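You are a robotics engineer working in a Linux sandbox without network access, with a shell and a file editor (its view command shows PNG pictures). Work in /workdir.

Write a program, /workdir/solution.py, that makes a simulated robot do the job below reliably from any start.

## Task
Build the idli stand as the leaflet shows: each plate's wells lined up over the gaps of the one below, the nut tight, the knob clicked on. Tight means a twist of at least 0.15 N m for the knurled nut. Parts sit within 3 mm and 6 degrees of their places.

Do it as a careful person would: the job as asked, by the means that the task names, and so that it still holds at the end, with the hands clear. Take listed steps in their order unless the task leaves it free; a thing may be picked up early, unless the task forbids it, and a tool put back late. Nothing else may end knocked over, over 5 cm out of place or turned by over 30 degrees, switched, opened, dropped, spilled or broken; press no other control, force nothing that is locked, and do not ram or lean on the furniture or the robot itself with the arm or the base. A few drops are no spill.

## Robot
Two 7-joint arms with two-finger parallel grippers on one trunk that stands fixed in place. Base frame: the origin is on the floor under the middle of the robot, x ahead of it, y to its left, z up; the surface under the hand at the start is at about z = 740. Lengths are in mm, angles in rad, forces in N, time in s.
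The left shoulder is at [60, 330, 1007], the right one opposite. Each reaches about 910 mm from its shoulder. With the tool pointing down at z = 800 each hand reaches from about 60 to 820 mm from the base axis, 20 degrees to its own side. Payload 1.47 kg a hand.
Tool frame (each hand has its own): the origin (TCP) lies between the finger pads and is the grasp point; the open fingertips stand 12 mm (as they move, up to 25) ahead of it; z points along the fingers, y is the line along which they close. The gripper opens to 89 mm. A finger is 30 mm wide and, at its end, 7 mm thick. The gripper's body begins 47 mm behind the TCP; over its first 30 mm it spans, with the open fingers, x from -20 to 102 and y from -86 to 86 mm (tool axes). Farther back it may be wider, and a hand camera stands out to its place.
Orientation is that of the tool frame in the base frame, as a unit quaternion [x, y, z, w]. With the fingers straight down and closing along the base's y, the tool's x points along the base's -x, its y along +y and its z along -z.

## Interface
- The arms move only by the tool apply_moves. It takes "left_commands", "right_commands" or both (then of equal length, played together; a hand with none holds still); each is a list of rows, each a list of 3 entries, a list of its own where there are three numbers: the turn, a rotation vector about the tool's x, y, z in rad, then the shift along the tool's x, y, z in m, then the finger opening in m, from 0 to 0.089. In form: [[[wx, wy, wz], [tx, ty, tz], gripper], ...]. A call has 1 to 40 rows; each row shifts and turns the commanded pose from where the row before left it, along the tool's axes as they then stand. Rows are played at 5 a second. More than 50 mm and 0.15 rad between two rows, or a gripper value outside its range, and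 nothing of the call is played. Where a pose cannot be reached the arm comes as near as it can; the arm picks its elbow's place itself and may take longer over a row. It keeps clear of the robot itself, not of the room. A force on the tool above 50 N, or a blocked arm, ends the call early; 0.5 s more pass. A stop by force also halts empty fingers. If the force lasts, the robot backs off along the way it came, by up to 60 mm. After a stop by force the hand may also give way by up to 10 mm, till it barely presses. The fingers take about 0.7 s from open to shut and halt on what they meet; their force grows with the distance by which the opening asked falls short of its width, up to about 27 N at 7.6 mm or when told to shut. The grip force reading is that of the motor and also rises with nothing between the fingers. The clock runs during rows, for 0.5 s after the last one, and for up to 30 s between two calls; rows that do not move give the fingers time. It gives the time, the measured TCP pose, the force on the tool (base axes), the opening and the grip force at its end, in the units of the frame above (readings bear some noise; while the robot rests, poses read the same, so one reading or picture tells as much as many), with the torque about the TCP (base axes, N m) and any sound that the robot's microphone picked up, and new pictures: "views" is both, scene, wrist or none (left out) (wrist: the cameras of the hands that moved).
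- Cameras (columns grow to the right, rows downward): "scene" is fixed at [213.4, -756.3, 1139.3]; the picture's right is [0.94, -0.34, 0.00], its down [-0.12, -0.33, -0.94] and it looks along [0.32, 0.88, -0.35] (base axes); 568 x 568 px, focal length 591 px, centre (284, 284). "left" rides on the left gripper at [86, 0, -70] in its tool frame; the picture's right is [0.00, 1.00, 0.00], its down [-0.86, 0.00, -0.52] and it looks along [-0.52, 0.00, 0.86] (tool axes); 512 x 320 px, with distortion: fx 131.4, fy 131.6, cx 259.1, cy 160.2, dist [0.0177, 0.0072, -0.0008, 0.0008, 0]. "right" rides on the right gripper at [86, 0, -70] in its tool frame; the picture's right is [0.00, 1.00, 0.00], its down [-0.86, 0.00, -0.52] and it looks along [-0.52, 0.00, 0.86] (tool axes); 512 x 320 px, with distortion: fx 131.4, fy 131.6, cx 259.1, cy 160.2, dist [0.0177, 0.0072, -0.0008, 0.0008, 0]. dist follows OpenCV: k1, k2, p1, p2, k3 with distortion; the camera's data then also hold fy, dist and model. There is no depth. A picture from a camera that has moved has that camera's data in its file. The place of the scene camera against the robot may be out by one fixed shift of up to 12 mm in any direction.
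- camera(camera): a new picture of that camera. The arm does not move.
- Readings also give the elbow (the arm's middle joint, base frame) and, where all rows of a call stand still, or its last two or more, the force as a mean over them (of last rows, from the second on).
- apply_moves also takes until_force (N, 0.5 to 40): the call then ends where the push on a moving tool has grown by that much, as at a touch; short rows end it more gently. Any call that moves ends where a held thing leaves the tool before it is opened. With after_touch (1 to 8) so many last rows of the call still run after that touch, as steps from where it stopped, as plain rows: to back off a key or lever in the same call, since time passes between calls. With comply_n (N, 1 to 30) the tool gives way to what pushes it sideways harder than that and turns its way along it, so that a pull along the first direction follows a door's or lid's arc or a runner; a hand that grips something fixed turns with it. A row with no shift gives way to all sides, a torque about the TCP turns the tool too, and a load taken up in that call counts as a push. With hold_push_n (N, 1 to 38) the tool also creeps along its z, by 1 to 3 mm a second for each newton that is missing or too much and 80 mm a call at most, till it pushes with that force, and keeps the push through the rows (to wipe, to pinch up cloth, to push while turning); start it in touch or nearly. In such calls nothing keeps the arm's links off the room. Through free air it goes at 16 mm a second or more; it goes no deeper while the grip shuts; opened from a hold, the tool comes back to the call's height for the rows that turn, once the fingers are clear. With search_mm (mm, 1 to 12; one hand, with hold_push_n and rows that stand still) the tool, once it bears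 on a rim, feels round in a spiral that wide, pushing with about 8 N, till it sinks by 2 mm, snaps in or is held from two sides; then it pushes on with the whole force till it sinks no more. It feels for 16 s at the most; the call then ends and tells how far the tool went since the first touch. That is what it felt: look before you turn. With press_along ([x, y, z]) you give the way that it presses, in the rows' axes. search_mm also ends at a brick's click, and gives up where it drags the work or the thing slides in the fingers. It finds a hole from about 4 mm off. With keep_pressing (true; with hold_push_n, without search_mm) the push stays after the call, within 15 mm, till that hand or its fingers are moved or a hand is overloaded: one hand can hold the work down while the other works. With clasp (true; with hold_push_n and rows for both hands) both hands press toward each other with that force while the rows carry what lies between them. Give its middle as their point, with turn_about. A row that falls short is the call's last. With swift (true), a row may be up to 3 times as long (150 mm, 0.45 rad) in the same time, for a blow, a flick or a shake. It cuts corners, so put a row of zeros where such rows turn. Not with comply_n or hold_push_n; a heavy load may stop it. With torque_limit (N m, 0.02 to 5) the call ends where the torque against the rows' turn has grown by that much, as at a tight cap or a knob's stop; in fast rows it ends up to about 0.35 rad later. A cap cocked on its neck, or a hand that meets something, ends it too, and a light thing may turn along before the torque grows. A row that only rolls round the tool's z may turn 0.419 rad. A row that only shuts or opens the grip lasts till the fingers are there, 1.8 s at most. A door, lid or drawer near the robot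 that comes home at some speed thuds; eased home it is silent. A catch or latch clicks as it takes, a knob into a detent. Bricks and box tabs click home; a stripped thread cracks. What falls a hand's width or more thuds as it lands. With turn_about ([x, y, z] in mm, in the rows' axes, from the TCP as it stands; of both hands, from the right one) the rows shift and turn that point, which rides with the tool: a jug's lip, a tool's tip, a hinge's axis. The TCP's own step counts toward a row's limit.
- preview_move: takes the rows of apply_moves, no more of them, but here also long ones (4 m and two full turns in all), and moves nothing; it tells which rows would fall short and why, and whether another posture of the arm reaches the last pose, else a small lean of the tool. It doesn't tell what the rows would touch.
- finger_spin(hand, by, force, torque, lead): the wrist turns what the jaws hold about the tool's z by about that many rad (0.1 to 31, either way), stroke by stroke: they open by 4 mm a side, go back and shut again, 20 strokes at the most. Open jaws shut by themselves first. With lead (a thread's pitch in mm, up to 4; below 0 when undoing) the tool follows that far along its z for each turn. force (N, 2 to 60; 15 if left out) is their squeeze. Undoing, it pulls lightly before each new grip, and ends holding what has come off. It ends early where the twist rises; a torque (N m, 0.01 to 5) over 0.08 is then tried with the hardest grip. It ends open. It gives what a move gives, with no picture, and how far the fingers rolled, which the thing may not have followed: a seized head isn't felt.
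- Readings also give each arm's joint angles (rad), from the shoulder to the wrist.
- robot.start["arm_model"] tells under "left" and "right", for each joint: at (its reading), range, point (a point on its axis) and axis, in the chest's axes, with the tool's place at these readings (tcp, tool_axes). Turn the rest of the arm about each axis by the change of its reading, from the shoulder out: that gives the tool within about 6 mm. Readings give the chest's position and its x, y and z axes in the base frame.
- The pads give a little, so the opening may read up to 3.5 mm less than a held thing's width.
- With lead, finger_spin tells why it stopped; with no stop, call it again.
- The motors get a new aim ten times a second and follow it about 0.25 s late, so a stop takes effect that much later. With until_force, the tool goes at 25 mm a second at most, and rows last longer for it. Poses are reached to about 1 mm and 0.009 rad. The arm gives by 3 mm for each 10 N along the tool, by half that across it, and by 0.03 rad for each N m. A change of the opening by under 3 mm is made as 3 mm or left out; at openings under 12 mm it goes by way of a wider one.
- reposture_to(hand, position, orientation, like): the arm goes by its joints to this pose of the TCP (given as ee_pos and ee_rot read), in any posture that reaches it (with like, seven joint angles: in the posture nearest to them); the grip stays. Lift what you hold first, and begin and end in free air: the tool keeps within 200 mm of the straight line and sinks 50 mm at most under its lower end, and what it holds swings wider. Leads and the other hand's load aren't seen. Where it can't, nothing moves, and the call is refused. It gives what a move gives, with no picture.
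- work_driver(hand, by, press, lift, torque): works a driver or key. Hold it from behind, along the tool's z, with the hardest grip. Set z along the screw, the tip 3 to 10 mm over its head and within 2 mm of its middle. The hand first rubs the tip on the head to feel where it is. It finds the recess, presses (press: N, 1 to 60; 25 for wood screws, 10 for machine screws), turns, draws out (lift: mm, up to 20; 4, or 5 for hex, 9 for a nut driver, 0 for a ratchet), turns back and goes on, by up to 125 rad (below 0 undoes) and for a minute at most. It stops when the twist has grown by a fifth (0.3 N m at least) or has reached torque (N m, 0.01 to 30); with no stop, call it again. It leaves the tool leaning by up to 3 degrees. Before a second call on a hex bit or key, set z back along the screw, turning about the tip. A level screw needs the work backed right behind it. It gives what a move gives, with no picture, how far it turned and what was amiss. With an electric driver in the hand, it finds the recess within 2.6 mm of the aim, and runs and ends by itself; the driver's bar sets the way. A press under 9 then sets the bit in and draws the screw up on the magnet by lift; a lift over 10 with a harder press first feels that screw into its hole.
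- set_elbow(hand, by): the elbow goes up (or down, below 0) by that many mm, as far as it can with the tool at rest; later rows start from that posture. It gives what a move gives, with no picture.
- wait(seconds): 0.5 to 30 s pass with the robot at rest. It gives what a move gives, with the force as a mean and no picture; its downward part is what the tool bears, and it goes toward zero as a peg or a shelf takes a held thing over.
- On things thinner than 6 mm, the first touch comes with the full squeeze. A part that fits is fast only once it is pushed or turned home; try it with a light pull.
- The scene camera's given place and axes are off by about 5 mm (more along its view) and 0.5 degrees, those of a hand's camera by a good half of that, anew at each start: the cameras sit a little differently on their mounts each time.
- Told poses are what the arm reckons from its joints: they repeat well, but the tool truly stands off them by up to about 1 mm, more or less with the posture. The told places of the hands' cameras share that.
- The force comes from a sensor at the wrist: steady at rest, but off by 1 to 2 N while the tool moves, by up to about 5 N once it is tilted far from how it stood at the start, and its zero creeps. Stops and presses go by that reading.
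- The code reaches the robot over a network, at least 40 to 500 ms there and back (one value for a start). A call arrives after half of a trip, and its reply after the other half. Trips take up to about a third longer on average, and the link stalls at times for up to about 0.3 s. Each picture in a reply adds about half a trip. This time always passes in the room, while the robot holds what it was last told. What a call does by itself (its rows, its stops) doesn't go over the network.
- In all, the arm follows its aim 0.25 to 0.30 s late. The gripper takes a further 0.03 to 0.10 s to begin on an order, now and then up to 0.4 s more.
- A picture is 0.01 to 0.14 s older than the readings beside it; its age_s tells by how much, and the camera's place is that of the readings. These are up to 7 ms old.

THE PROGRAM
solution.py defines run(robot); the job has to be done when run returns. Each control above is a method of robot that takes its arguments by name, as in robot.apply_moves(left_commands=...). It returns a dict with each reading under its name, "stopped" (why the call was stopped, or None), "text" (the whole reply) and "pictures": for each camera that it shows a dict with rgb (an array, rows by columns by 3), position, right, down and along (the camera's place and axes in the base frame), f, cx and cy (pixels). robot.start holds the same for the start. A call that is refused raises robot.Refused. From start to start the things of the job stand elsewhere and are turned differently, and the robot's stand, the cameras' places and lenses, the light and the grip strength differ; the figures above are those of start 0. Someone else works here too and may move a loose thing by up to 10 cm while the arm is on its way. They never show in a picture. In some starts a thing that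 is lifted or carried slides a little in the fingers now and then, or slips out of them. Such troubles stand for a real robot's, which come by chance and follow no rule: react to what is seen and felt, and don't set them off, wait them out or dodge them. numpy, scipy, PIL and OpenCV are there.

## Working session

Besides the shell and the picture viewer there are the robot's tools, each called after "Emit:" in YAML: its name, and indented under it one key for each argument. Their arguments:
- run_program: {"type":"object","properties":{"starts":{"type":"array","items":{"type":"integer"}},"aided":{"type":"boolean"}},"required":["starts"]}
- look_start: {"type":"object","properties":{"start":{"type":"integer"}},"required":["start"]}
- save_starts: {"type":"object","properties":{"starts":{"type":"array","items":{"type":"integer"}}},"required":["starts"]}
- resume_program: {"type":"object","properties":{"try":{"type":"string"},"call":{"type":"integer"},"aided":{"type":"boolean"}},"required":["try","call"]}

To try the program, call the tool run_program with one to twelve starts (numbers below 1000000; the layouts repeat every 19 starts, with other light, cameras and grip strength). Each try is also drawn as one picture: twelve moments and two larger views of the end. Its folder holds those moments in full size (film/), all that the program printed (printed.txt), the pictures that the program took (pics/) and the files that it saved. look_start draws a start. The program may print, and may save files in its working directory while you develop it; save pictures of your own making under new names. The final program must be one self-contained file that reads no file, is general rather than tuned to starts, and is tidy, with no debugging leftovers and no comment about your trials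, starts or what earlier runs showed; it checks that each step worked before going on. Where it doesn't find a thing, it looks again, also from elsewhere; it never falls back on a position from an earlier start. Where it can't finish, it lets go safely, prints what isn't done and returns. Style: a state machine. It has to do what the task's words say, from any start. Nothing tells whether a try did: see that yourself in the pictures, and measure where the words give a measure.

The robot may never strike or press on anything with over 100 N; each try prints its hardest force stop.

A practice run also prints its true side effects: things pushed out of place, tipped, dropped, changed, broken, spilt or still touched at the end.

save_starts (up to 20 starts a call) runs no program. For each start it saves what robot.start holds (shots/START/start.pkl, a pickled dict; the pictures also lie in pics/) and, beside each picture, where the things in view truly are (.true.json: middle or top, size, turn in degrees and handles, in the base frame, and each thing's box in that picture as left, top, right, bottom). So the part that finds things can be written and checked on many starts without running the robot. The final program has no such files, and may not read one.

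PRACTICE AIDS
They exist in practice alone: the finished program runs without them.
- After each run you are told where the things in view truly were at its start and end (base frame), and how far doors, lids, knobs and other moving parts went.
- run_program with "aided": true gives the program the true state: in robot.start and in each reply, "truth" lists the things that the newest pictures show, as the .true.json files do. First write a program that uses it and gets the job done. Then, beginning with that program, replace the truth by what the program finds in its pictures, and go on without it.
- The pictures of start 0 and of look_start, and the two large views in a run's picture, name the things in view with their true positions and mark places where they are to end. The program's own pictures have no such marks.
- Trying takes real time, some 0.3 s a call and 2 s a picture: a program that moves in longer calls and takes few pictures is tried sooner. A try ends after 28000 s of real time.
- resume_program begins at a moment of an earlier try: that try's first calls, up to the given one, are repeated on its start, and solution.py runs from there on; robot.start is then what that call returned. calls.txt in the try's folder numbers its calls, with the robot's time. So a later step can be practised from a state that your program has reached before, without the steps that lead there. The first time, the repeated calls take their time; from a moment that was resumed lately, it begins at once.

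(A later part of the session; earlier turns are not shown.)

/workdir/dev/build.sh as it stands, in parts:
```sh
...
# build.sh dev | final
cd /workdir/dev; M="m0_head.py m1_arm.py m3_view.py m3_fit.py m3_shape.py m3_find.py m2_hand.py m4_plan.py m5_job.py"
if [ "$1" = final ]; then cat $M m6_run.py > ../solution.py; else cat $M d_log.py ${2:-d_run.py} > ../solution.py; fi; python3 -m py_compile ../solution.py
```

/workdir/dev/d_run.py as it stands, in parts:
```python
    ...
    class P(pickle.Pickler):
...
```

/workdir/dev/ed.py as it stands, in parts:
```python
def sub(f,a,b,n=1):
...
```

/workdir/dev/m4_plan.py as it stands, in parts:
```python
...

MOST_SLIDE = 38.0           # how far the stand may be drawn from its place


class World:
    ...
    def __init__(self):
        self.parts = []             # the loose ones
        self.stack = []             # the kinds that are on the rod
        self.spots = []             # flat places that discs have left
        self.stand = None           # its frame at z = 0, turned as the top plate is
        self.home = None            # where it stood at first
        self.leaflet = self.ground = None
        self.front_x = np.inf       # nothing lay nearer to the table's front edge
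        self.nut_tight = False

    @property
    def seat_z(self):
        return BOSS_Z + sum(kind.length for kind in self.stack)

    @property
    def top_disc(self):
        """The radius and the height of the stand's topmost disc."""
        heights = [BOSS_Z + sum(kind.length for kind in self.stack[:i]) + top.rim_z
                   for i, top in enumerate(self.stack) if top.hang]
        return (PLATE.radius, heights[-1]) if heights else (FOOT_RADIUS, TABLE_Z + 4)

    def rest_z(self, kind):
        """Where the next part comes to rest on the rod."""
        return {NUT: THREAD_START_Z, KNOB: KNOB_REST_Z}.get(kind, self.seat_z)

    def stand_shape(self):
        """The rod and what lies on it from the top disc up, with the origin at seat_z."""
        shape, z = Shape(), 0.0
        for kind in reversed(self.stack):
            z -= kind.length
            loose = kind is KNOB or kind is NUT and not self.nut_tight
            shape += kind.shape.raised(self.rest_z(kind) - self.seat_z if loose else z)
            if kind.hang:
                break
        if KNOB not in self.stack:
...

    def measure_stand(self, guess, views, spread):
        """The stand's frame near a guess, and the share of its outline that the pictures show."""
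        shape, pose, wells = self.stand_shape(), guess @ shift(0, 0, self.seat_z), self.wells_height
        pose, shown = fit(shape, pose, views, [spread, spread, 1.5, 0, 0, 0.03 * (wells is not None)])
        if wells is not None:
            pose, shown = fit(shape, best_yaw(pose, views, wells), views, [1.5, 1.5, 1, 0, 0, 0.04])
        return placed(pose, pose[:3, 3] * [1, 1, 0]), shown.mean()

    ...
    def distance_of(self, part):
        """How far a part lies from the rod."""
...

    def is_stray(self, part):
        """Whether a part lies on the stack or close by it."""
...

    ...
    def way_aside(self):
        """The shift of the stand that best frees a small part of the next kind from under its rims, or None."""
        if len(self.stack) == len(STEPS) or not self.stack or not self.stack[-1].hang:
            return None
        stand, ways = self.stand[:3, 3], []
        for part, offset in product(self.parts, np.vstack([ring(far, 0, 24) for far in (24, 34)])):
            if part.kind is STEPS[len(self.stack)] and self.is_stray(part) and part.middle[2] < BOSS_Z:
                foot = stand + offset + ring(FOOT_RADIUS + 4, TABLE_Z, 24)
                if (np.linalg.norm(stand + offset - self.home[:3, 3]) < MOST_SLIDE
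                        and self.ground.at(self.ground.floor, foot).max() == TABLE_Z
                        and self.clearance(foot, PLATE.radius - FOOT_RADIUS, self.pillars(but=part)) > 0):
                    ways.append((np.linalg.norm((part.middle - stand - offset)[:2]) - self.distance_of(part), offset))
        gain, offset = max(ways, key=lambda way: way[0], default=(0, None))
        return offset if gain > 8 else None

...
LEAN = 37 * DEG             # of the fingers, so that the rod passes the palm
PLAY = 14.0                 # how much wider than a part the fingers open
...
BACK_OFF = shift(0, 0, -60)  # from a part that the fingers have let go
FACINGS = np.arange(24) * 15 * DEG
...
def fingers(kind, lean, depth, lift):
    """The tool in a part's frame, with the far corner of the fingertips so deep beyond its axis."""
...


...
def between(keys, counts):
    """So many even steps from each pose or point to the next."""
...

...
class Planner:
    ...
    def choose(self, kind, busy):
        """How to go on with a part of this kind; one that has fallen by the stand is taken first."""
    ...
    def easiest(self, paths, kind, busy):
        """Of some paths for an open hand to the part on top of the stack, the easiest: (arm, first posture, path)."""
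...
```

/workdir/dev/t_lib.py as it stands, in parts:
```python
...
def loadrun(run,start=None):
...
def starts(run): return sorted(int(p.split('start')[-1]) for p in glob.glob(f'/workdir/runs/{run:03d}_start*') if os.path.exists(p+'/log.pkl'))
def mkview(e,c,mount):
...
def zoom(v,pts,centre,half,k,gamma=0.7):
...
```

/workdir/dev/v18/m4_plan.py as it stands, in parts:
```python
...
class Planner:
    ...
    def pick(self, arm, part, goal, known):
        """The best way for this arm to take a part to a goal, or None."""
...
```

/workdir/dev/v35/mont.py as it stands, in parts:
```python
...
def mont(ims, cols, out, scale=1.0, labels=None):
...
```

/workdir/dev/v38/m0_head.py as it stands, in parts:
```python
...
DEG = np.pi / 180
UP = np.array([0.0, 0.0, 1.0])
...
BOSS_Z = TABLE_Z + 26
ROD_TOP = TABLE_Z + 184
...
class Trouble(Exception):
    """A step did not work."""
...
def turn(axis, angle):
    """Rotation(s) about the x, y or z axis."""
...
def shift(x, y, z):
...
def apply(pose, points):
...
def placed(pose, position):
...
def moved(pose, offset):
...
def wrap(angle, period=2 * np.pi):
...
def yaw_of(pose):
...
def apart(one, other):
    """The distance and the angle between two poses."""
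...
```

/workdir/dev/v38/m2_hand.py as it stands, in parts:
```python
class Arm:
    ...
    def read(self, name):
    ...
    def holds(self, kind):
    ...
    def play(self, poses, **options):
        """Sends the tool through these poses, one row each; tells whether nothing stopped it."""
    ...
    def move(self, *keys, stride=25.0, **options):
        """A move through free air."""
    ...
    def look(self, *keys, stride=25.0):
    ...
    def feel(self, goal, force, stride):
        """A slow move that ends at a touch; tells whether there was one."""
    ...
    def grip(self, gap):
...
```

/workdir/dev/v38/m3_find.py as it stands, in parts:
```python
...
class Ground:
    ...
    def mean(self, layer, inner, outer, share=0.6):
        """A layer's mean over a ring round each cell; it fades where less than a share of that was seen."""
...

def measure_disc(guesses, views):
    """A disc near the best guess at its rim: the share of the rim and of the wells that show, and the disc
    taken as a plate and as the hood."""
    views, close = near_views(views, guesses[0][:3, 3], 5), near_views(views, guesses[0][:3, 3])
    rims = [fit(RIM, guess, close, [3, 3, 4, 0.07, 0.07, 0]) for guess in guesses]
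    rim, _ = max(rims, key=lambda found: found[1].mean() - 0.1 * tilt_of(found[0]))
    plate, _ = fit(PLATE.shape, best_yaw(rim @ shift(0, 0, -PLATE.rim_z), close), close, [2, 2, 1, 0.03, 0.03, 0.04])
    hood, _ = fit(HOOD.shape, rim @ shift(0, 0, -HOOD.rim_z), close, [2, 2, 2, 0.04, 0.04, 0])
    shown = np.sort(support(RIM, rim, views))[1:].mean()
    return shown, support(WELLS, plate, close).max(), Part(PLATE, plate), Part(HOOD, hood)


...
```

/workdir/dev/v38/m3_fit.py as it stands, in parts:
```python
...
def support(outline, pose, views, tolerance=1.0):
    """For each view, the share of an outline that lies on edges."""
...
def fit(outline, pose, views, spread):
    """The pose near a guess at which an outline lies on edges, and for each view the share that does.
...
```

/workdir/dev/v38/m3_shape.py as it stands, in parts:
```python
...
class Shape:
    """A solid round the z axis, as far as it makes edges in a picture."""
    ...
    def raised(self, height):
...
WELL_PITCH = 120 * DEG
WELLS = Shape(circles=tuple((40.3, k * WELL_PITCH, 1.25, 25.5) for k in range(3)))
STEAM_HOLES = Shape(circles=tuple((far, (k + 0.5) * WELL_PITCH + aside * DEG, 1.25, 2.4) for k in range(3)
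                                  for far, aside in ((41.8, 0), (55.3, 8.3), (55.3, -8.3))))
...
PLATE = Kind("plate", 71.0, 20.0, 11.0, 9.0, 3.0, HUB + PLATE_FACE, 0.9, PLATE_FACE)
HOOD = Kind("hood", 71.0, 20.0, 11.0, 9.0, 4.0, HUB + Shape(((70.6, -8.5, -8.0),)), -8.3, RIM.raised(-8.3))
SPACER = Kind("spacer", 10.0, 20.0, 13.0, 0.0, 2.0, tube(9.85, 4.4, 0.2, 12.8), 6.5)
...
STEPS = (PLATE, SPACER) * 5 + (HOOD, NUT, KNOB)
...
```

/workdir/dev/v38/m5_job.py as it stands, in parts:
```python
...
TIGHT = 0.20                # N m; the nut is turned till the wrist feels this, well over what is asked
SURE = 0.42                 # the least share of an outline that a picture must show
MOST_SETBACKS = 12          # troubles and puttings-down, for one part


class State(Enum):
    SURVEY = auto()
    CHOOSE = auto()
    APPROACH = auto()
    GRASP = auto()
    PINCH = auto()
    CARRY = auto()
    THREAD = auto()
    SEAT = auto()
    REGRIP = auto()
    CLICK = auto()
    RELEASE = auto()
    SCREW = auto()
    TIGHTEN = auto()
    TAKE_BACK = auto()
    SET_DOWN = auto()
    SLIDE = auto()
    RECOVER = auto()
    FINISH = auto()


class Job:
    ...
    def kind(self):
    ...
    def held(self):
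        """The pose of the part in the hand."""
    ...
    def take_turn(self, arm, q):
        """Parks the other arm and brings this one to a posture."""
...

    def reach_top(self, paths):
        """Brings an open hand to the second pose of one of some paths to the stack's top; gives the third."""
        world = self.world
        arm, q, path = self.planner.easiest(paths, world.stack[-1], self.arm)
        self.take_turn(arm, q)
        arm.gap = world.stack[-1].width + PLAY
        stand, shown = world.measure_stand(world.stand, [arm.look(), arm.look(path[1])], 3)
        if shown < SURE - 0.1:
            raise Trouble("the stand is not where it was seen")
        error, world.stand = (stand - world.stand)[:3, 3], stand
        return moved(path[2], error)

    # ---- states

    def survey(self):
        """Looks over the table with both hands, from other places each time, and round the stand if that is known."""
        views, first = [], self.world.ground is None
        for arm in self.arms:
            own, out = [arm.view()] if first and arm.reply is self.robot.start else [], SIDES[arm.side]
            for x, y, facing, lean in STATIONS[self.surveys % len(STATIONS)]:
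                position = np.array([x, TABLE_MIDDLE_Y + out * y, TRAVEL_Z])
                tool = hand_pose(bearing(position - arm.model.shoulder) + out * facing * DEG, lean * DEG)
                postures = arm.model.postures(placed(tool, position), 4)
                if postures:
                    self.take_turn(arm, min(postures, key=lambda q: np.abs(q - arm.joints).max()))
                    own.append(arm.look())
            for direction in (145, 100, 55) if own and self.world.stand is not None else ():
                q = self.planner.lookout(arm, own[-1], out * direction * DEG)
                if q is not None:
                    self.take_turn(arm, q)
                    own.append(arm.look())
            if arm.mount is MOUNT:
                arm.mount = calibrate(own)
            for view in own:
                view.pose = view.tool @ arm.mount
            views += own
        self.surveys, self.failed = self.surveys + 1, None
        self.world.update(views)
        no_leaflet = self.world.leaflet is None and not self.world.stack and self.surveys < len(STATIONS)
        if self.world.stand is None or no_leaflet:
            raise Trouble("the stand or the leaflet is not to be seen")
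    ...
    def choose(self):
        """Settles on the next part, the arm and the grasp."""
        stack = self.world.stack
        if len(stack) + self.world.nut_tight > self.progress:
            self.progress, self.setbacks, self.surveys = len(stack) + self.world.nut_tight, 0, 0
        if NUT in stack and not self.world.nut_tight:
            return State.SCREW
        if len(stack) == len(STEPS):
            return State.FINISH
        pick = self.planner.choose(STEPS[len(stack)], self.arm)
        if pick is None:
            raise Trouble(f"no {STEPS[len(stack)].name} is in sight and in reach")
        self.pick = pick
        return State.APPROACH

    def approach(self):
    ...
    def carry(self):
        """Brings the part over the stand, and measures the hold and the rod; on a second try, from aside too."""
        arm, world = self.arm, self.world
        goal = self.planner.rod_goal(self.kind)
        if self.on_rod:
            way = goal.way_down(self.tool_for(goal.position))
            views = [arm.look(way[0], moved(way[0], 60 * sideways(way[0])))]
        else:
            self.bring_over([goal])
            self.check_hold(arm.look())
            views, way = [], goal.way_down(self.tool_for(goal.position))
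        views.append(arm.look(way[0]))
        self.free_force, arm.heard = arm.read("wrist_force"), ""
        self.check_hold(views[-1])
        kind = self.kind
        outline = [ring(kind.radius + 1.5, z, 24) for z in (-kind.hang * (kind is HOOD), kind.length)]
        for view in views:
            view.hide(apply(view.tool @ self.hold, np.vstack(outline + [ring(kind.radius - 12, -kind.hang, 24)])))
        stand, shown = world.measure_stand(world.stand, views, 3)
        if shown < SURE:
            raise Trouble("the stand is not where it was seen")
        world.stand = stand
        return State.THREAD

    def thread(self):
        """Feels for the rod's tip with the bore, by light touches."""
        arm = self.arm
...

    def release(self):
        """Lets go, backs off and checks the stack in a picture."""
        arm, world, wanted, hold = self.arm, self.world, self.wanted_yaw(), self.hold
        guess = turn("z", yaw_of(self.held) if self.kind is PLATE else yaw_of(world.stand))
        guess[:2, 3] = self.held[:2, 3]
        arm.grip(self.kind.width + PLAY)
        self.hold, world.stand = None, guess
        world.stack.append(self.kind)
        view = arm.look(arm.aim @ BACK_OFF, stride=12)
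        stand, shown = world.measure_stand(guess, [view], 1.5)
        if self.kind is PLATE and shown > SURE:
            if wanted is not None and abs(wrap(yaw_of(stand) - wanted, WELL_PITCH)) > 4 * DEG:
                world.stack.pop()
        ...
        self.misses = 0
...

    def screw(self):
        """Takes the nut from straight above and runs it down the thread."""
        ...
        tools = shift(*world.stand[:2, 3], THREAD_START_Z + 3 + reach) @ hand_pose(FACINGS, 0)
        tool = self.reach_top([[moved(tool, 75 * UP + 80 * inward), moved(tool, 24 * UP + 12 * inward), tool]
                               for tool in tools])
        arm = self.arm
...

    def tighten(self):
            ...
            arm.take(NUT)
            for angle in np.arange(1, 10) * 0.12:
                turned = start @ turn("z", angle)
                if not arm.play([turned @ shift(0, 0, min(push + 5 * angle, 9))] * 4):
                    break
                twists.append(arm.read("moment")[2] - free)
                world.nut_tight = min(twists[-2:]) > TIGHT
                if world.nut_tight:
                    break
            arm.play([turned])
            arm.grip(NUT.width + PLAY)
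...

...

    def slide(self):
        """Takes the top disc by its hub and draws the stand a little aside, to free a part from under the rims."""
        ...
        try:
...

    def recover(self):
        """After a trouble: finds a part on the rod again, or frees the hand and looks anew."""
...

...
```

```bash
cd /workdir/dev; export OMP_NUM_THREADS=1; cat > t_tmp2.py <<'E'
from t_lib import *
for run in (20,21,22,23,24,25,27,31,35,38):
  for st in starts(run):
    L=loadrun(run,st); cur={}; c=None; ev=[]; ref=None; last=None
    for e in L:
        T=e.get('truth') or []
        for t in T:
            if 'foot' in t['name']: c=np.array(t['centre'][:2]); cur['f']=t['yaw']
        for t in T:
            if c is not None and t['name']=='idli plate' and np.linalg.norm(t['centre'][:2]-c)<5 and t['centre'][2]<870:
                k=(t['centre'][2]-767)/24
                if abs(k-round(k))<0.15 and round(k)<(e['extra'].get('step',0)+1)//2: cur[int(round(k))]=t['yaw']
        if not T or e['extra'].get('step',0)>11: continue
        if e['tag']=='release': ref=dict(cur); last=None; continue
        if ref:
            d={k:round(wrap(cur[k]-ref[k],120)) for k in ref}
            if max(map(abs,d.values()))>=2 and d!=last: print(run,st,'c%d'%e['call'],e['tag'],'step',e['extra'].get('step'),d); last=d
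E
timeout 570 python3 t_tmp2.py
```

```text
21 95 c225 survey step 2 {'f': 0, 0: -3}
21 95 c274 seat step 2 {'f': 0, 0: -2}
21 99 c151 seat step 2 {'f': 0, 0: 2}
21 99 c286 seat step 4 {'f': 0, 0: 0, 1: 2}
21 99 c423 grasp step 6 {'f': 0, 0: 1, 1: 3, 2: -1}
21 103 c350 survey step 6 {'f': 0, 0: 0, 1: 0, 2: -5}
21 104 c160 survey step 2 {'f': 0, 0: -3}
21 104 c369 survey step 4 {'f': 0, 0: 0, 1: -2}
21 104 c536 survey step 6 {'f': 1, 0: 1, 1: 2, 2: 8}
21 104 c561 grasp step 6 {'f': 1, 0: 1, 1: 2, 2: 9}
21 107 c393 survey step 8 {'f': 0, 0: 0, 1: 0, 2: 1, 3: -3}
21 108 c163 survey step 2 {'f': 0, 0: -4}
25 114 c392 survey step 6 {'f': 0, 0: 0, 1: -1, 2: 5}
25 114 c599 survey step 8 {'f': 0, 0: 0, 1: 0, 2: 0, 3: 14}
25 115 c303 survey step 6 {'f': 0, 0: 0, 1: 0, 2: -3}
25 117 c505 grasp step 4 {'f': 0, 0: 0, 1: -2}
25 125 c396 approach step 5 {'f': 4, 0: 4, 1: 4}
25 125 c484 approach step 5 {'f': 5, 0: 5, 1: 5}
25 125 c491 approach step 5 {'f': 4, 0: 4, 1: 4}
35 174 c298 survey step 4 {'f': 0, 0: -2, 1: -1}
35 174 c354 grasp step 4 {'f': 0, 0: -2, 1: 0}
35 177 c289 survey step 6 {'f': 0, 0: 0, 1: 0, 2: -3}
35 177 c409 grasp step 6 {'f': 0, 0: 0, 1: 0, 2: -2}
35 177 c468 carry step 8 {'f': 0, 0: 0, 1: 0, 2: 0, 3: 2}
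38 196 c334 carry step 8 {'f': 0, 0: 0, 1: 0, 2: 0, 3: 2}
38 202 c284 survey step 8 {'f': 0, 0: 0, 1: 0, 2: 0, 3: -4}
38 202 c334 grasp step 8 {'f': 0, 0: 0, 1: 0, 2: 0, 3: -6}
```

```bash
cd /workdir/dev; export OMP_NUM_THREADS=1; cat > t_cres.py <<'E'
from t_survey import *
PITCH=24.0
LOWER=Shape(((PLATE.radius+0.5,0.0,0.9),))+(WELLS+STEAM_HOLES).raised(-PITCH)
def outline(eye):
    p,t=LOWER(eye); k=p[:,2]<-5; return p[k],t[k]
def lower(top,views,mode):
    ang=np.arange(-24,24.1,1.0)*DEG; P=top@turn('z',WELL_PITCH/2+ang)
    s=np.array([support(outline,p,views,1.0).mean() for p in P]); s=ndimage.gaussian_filter1d(s,1.0,mode='nearest'); i=s.argmax()
    pose,sh=fit(outline,P[i],views,[0.7,0.7,0.7,0,0,0.015])
    return ang[i]/DEG,wrap(yaw_of(pose)-yaw_of(top)-WELL_PITCH/2,WELL_PITCH)/DEG,s.max(),np.median(s),sh.mean()
ims=[];R=[]
for run in map(int,sys.argv[1].split(',')):
  for st in list(map(int,sys.argv[2:])) or starts(run):
    L=loadrun(run,st); M=L[0]['mounts']; out=[]
    for e in L:
        n=e['extra'].get('step',0)
        if e['tag']=='release' and e.get('pictures') and n in (2,4,6,8,3,5,7,9):
            f=[x for x in e.get('fits',[]) if x[0]=='stand']
            z=766+24*(n//2); T={round((t['centre'][2]-767)/24):t for t in e['truth'] if t['name']=='idli plate' and np.linalg.norm(np.array(t['centre'][:2])-f[0][2][0][:2,3])<6}
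            k=n//2
            if k not in T or k-1 not in T: continue
            s=[c for c in e['pictures'] if c!='scene'][0]; v=mkview(e,s,M[s]); top=f[0][2][0]@shift(0,0,z)
            true=wrap(T[k-1]['yaw']-T[k]['yaw']-60,120); r=lower(top,[v],0); R.append((n,r[0]-true,r[1]-true,*r[2:]))
            out.append('%d:%+.0f/%+.1f(%.0f,%.0f)'%(n,r[0]-true,r[1]-true,100*r[2],100*r[3]))
            if len(ims)<6 and n in(4,7):
                pose=top@turn('z',WELL_PITCH/2+r[1]*DEG); ims.append(zoom(v,apply(pose,outline(apply(np.linalg.inv(pose),[v.eye])[0])[0]),top[:3,3]-20*UP,110,2))
    print(st,' '.join(out),flush=True)
R=np.array(R); print(len(R),R[:,1:3].mean(0),R[:,1:3].std(0),np.abs(R[:,1:3]).max(0)); mont(ims,3,'/tmp/m.png')
E
timeout 570 python3 t_cres.py 38
```

```text
174 2:+2/+1.8(67,22) 3:+0/+0.1(72,28) 4:+1/+0.9(58,19) 5:+0/-0.0(52,20) 6:+0/-0.5(62,26) 7:-3/-3.0(46,23) 8:-3/-3.5(39,30) 9:+5/+4.4(38,28)
177 2:-1/-1.1(51,23) 3:+1/+1.0(68,25) 4:+1/+0.8(63,21) 5:-1/-1.5(70,28) 6:+0/+0.5(58,27) 7:-1/-0.6(45,28) 8:+1/+0.3(75,23) 9:+1/+0.5(65,22)
181 2:-1/+0.1(49,23) 3:+0/-1.3(58,21) 4:+0/+0.8(62,26) 5:+0/+0.3(65,28) 6:+19/+18.5(40,28) 7:+0/-0.1(65,20) 8:-1/-0.8(31,17) 9:-1/-0.8(51,23)
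195 2:+1/+0.5(61,18) 3:+0/-0.1(70,29) 4:+0/-0.1(59,22) 5:-2/-1.0(34,23) 6:+0/+0.5(48,27) 7:-1/-0.8(60,26) 8:+0/-0.1(51,33) 9:+0/+0.7(60,22)
196 2:+0/+0.5(45,22) 3:+1/+1.2(60,33) 4:+0/+0.1(57,30) 5:+1/+0.6(54,20) 6:+1/+0.1(51,23) 7:+1/+0.4(64,29) 8:-1/-0.7(52,23) 9:+1/+1.0(49,17)
201 2:+0/+0.0(48,25) 3:-1/-0.6(39,30) 4:+0/-0.6(54,17) 5:-2/-1.7(67,24) 6:+0/+0.0(31,24) 7:+0/+0.2(70,31) 8:+1/+0.9(61,30) 9:+0/-0.3(63,35)
202 2:+0/-0.0(65,23) 3:-2/-1.4(66,21) 4:-1/-1.3(57,23) 5:-1/-0.7(70,31) 6:-1/-1.4(46,21) 7:+0/-0.3(52,33) 8:+0/+0.4(66,19) 9:-4/-2.9(48,24)
204 2:+1/+1.3(61,24) 3:+0/+0.0(74,40) 4:+0/+0.3(38,24) 5:+0/+0.5(50,27) 6:+0/-0.1(70,28) 7:-1/-0.9(56,34) 8:+0/-0.4(72,27) 9:+1/+1.2(50,20)
205 2:+1/+1.1(71,25) 3:+1/+0.9(61,19) 4:+0/-0.2(56,24) 5:-2/-1.2(69,22) 6:-1/-0.8(59,26) 7:+0/-0.4(61,25) 8:+0/+0.4(57,31) 9:-2/-2.2(66,23)
206 2:+0/+0.1(69,22) 3:+0/-0.3(59,23) 4:+0/+0.3(56,27) 5:+0/-0.4(62,27) 6:+0/-0.2(58,18) 7:+0/+0.3(67,27) 8:+0/-0.3(61,24) 9:+0/-0.4(47,23)
207 2:+0/-0.4(63,28) 3:+0/-0.3(41,30) 4:+0/-0.3(53,27) 5:-1/-1.5(55,20) 6:+0/-0.6(30,23) 7:+1/+1.1(71,34) 8:+0/-0.3(47,29) 9:-1/-1.2(50,16)
208 2:+0/-0.1(56,22) 3:+1/+0.3(58,28) 4:-1/-0.8(66,23) 5:-1/-1.1(66,29) 6:-1/+0.0(40,23) 7:+0/+0.2(45,30) 8:-1/-0.5(66,27) 9:+0/-0.5(65,29)
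96 [0.04 0.03] [2.24 2.15] [19.   18.49]
```

View /tmp/m.png

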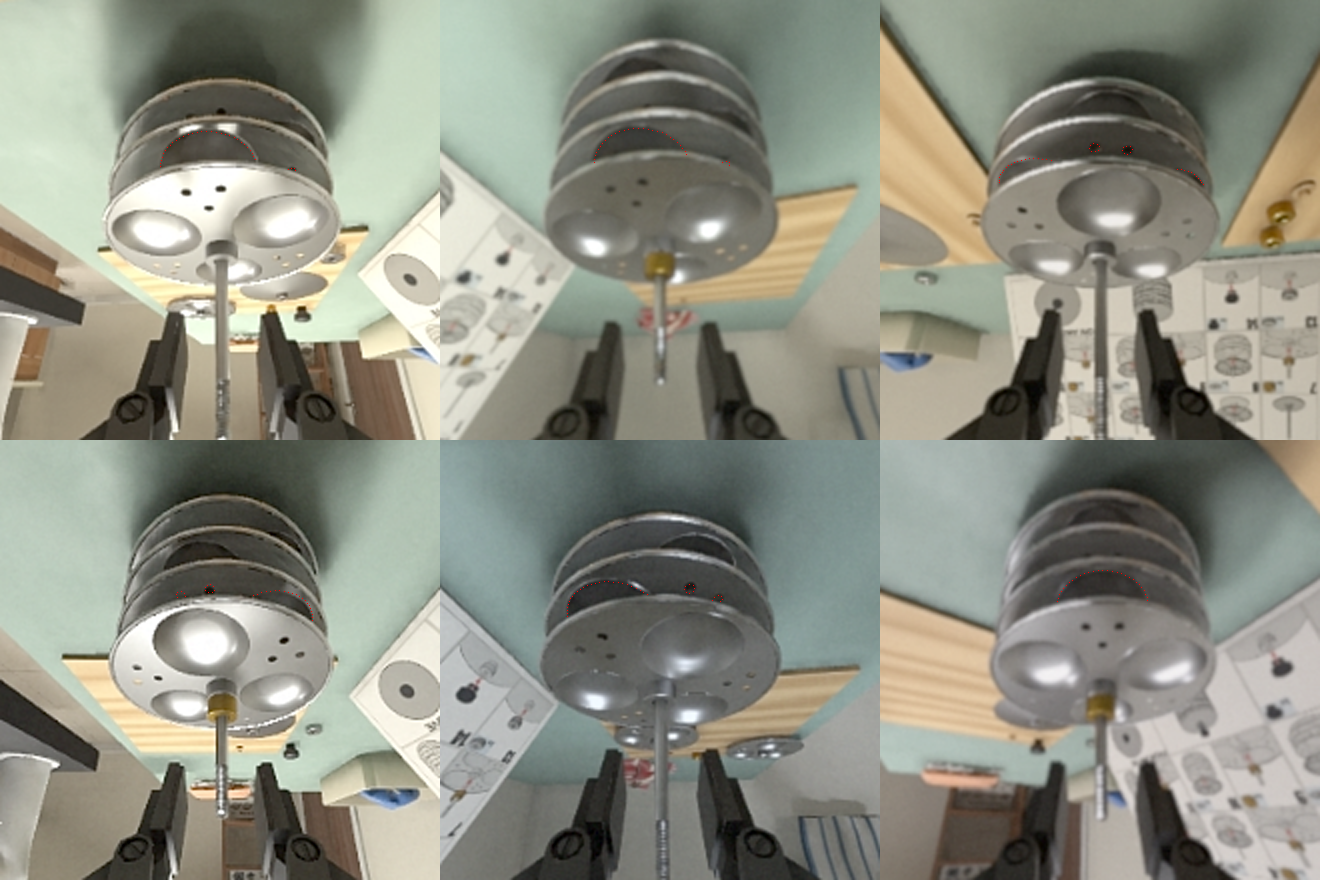

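```bash
cd /workdir/dev; cat > /tmp/e4.py <<'E'
import sys; sys.path.insert(0,'.')
from ed import *
f='m3_find.py'
sub(f,'''def measure_disc(guesses, views):''','''def plate_below(eye):
    """The edges of the wells and holes that show of a plate under the one at the origin."""
    pair = Shape(((PLATE.radius + 0.5, 0.0, 0.9),)) + (WELLS + STEAM_HOLES).raised(-PLATE.length - SPACER.length)
    points, tangents = pair(eye)
    return points[points[:, 2] < -5], tangents[points[:, 2] < -5]


def measure_disc(guesses, views):''')
f='m4_plan.py'
sub(f,'''        self.home = None            # where it stood at first
''','''        self.home = None            # where it stood at first
        self.lower_yaw = None       # of the plate under the top one
''')
sub(f,'''    def measure_stand(self, guess, views, spread):''','''    @property
    def askew(self):
        """How far the top plate is turned out of line with the one below, as far as that shows."""
        if self.lower_yaw is None or self.wells_height is None:
            return 0.0
        return wrap(yaw_of(self.stand) - self.lower_yaw - WELL_PITCH / 2, WELL_PITCH)

    def measure_lower(self, views):
        """Corrects the yaw of the plate under the top one, if close pictures clearly show it turned."""
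        middle = shift(*self.stand[:2, 3], self.seat_z + self.wells_height)
        yaws = self.lower_yaw + np.arange(0, WELL_PITCH, DEG)
        shown = [support(plate_below, middle @ turn("z", yaw), views).mean() for yaw in yaws]
        shown = ndimage.gaussian_filter1d(shown, 1.0, mode="wrap")
        if shown.max() > max(SURE, shown[0] + 0.1):
            self.lower_yaw = yaws[shown.argmax()]

    def measure_stand(self, guess, views, spread):''')
sub(f,'''MOST_SLIDE = 38.0           # how far the stand may be drawn from its place
''','''SURE = 0.42                 # the least share of an outline that a picture must show
MOST_SLIDE = 38.0           # how far the stand may be drawn from its place
''')
sub(f,'''        """The shift of the stand that best frees a small part of the next kind from under its rims, or None."""
        if len(self.stack) == len(STEPS) or not self.stack or not self.stack[-1].hang:
            return None
''','''        """The shift of the stand that best frees a small part of the next kind from beside it, or None."""
        if len(self.stack) == len(STEPS) or STEPS[len(self.stack)].hang:
            return None
''')
sub(f,'''            if part.kind is STEPS[len(self.stack)] and self.is_stray(part) and part.middle[2] < BOSS_Z:
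''','''            if part.kind is STEPS[len(self.stack)] and 50 < self.distance_of(part) < 150 and part.lowest < BOSS_Z - 8:
''')
f='m5_job.py'
sub(f,'''SURE = 0.42                 # the least share of an outline that a picture must show
''','''IN_LINE = 3 * DEG           # how far a plate may be turned from its place; half of what is asked
''')
sub(f,'''    SLIDE = auto()
''','''    ALIGN = auto()
    SLIDE = auto()
''')
between(f,'''    def reach_top(self, paths):''','''    # ---- states''','''    def reach_top(self, paths):
        """Brings an open hand to the second pose of one of some paths to the stack's top.

        Gives the third pose, and the pictures that were taken on the way."""
        world = self.world
        arm, q, path = self.planner.easiest(paths, world.stack[-1], self.arm)
        self.take_turn(arm, q)
        arm.gap = world.stack[-1].width + PLAY
        views = [arm.look(), arm.look(path[1])]
        stand, shown = world.measure_stand(world.stand, views, 3)
        if shown < SURE - 0.1:
            raise Trouble("the stand is not where it was seen")
        error, world.stand = (stand - world.stand)[:3, 3], stand
        return moved(path[2], error), views

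    def reach_handle(self, motion):
        """The same for the topmost hub or the nut, taken from the side in order to be moved."""
        world = self.world
        kind, *above = world.stack[-2:] if world.stack[-1] is SPACER else world.stack[-1:]
        frame = world.stand @ shift(0, 0, world.seat_z - kind.length - SPACER.length * len(above))
        tools = frame @ turn("z", FACINGS) @ fingers(kind, LEAN, 23, 0)
        return self.reach_top([[placed(back, np.append(back[:2, 3], ROD_TOP + 85)), back, tool, motion @ tool]
                               for tool, back in zip(tools, tools @ BACK_OFF)])

    def take_handle(self, tool):
        """Shuts the fingers on what they have been brought before."""
        arm, top = self.arm, self.world.stack[-1]
        if arm.feel(tool, 4, 2.5) and apart(arm.pose, tool)[0] > 3:
            raise Trouble(f"something is in the way of the top {top.name}")
        arm.grip(0)
        if not arm.holds(top):
            raise Trouble(f"the fingers missed the top {top.name}")

    def stand_back(self, guess):
        """Lets go of the stack's top, backs off, and checks the stack in a picture."""
        arm, world = self.arm, self.world
        arm.grip(world.stack[-1].width + PLAY)
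        self.hold, world.stand = None, guess
        stand, shown = world.measure_stand(guess, [arm.look(arm.aim @ BACK_OFF, stride=12)], 1.5)
        if shown < SURE - 0.1:
            raise Trouble("the stack does not look as it should")
        if shown > SURE:
            world.stand = placed(stand, guess[:3, 3])

''')
sub(f,'''        pick = self.planner.choose(STEPS[len(stack)], self.arm)
        if pick is None:
''','''        pick = self.planner.choose(STEPS[len(stack)], self.arm)
        leaning = pick and pick.part.kind.hang and self.world.distance_of(pick.part) < 2 * PLATE.radius
        if abs(self.world.askew) > IN_LINE and not leaning:
            return State.ALIGN
        if pick is None:
''')
sub(f,'''        world.stand = stand
        return State.THREAD
''','''        world.stand = stand
        if kind.hang and abs(world.askew) > IN_LINE + DEG:
            raise Trouble("the top plate has turned out of line")
        return State.THREAD
''')
between(f,'''    def release(self):''','''    def screw(self):''','''    def release(self):
        """Leaves the part on the rod."""
        world, plate = self.world, self.kind is PLATE
        guess = placed(turn("z", yaw_of(self.held if plate else world.stand)), self.held[:3, 3] * [1, 1, 0])
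        if plate and world.stack:
            world.lower_yaw = yaw_of(world.stand)
        world.stack.append(self.kind)
        self.misses = 0
        self.stand_back(guess)
        return State.CHOOSE

''')
sub(f,'''        tool = self.reach_top([[moved(tool, 75 * UP + 80 * inward), moved(tool, 24 * UP + 12 * inward), tool]
                               for tool in tools])''','''        tool, _ = self.reach_top([[moved(tool, 75 * UP + 80 * inward), moved(tool, 24 * UP + 12 * inward), tool]
                                  for tool in tools])''')
between(f,'''    def slide(self):''','''    def recover(self):''','''    def align(self):
        """Measures the top plate against the one below, and turns it back into line by its hub."""
        world = self.world

        def correction():
            return world.stand @ turn("z", -np.clip(world.askew, -0.5, 0.5)) @ np.linalg.inv(world.stand)

        self.setbacks += 1
        tool, views = self.reach_handle(correction())
        world.measure_lower(views)
        if abs(world.askew) > IN_LINE / 2:
            self.take_handle(tool)
            arm, motion = self.arm, correction()
            arm.move(moved(arm.aim, 2 * UP), moved(motion @ arm.aim, 2 * UP), motion @ arm.aim, stride=1.5)
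            self.stand_back(motion @ world.stand)
        return State.CHOOSE

    def slide(self):
        """Draws the stand a little aside by its top, to free a part that lies too near to it."""
        world = self.world
        offset = world.way_aside()
        self.take_handle(self.reach_handle(shift(*offset))[0])
        start = self.arm.pose
        self.arm.feel(moved(self.arm.aim, offset), 9, 1.5)
        self.stand_back(moved(world.stand, (self.arm.pose - start)[:3, 3] * [1, 1, 0]))
        return State.CHOOSE if world.lower_yaw is None or HOOD in world.stack else State.ALIGN

''')
sub(f,'''            for angle in np.arange(1, 10) * 0.12:
                turned = start @ turn("z", angle)
                if not arm.play([turned @ shift(0, 0, min(push + 5 * angle, 9))] * 4):
                    break
                twists.append(arm.read("moment")[2] - free)
                world.nut_tight = min(twists[-2:]) > TIGHT
                if world.nut_tight:
                    break
''','''            angle = 0.0
            while angle < 1 and not world.nut_tight:
                angle += 0.12 if twists[-1] < TIGHT - 0.03 else 0.06
                turned = start @ turn("z", angle)
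                if not arm.play([turned @ shift(0, 0, min(push + 5 * angle, 9))] * 4):
                    break
                twists.append(arm.read("moment")[2] - free)
                world.nut_tight = np.median(twists[-3:]) > TIGHT
''')
E
python3 /tmp/e4.py; grep -n "SURE =" m*.py; sed -n '/def let_go/,/def check_hold/p' m5_job.py; awk 'length>120 {print FILENAME":"FNR": "$0}' m[0-9]*.py
```

```text
m4_plan.py:5:SURE = 0.42                 # the least share of an outline that a picture must show
    def let_go(self):
        self.hold = None
        if self.arm.gap == 0:
            self.arm.grip(min(max(self.arm.opening, self.pick.goal.width) + PLAY, 89))

    def check_hold(self, view):
```

```bash
cd /workdir/dev; ls; cat build.sh; wc -l m*.py d_*.py; ./build.sh dev; python3 -m py_compile ../solution.py && echo ok
```

```text
base.py
build.sh
cam0.py
d_cam.py
d_fall.py
d_job1.py
d_job2.py
d_job3.py
d_job4.py
d_job5.py
d_job6.py
d_log.py
d_model.py
d_run.py
d_util.py
e1.py
e2.py
e3.py
e4.py
ed.py
kin0.py
m0_head.py
m1_arm.py
m2_hand.py
m3_find.py
m3_fit.py
m3_shape.py
m3_view.py
m4_plan.py
m5_job.py
m6_run.py
mont.py
resume.py
t_bias.py
t_cal.py
t_cal2.py
t_cal3.py
t_choose.py
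t_clip.py
t_col.py
t_cres.py
t_disc.py
t_drop.py
t_fall.py
t_find.py
t_ground.py
t_held.py
t_hold.py
t_ik.py
t_k.py
t_lay.py
t_lib.py
t_log.py
t_map.py
t_moved.py
t_near.py
t_nut.py
t_odd.py
t_odd2.py
t_odd3.py
t_odd4.py
t_p.py
t_part.py
t_pics.py
t_plan.py
t_plan2.py
t_probes.py
t_rims.py
t_rod.py
t_rod2.py
t_shape.py
t_show.py
t_side.py
t_slip.py
t_sliver.py
t_small.py
t_smallset.py
t_smallshow.py
t_start.py
t_sup.py
t_survey.py
t_tight.py
t_tmp.py
t_tmp2.py
t_top.py
t_v.py
t_why.py
t_yaw.py
t_zoom.py
tr.sh
v18
v20
v26
v27
v31
v35
v38
x_rims.py
#!/bin/bash
# build.sh dev | final
cd /workdir/dev; M="m0_head.py m1_arm.py m3_view.py m3_fit.py m3_shape.py m3_find.py m2_hand.py m4_plan.py m5_job.py"
if [ "$1" = final ]; then cat $M m6_run.py > ../solution.py; else cat $M d_log.py ${2:-d_run.py} > ../solution.py; fi; python3 -m py_compile ../solution.py
   138 m0_head.py
   118 m1_arm.py
   133 m2_hand.py
   273 m3_find.py
   103 m3_fit.py
   156 m3_shape.py
    69 m3_view.py
   726 m4_plan.py
   604 m5_job.py
     4 m6_run.py
    12 mont.py
     3 d_cam.py
    15 d_fall.py
    67 d_job1.py
    66 d_job2.py
    19 d_job3.py
    47 d_job4.py
    13 d_job5.py
    17 d_job6.py
    23 d_log.py
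     2 d_model.py
    97 d_run.py
    20 d_util.py
  2725 total
ok
```

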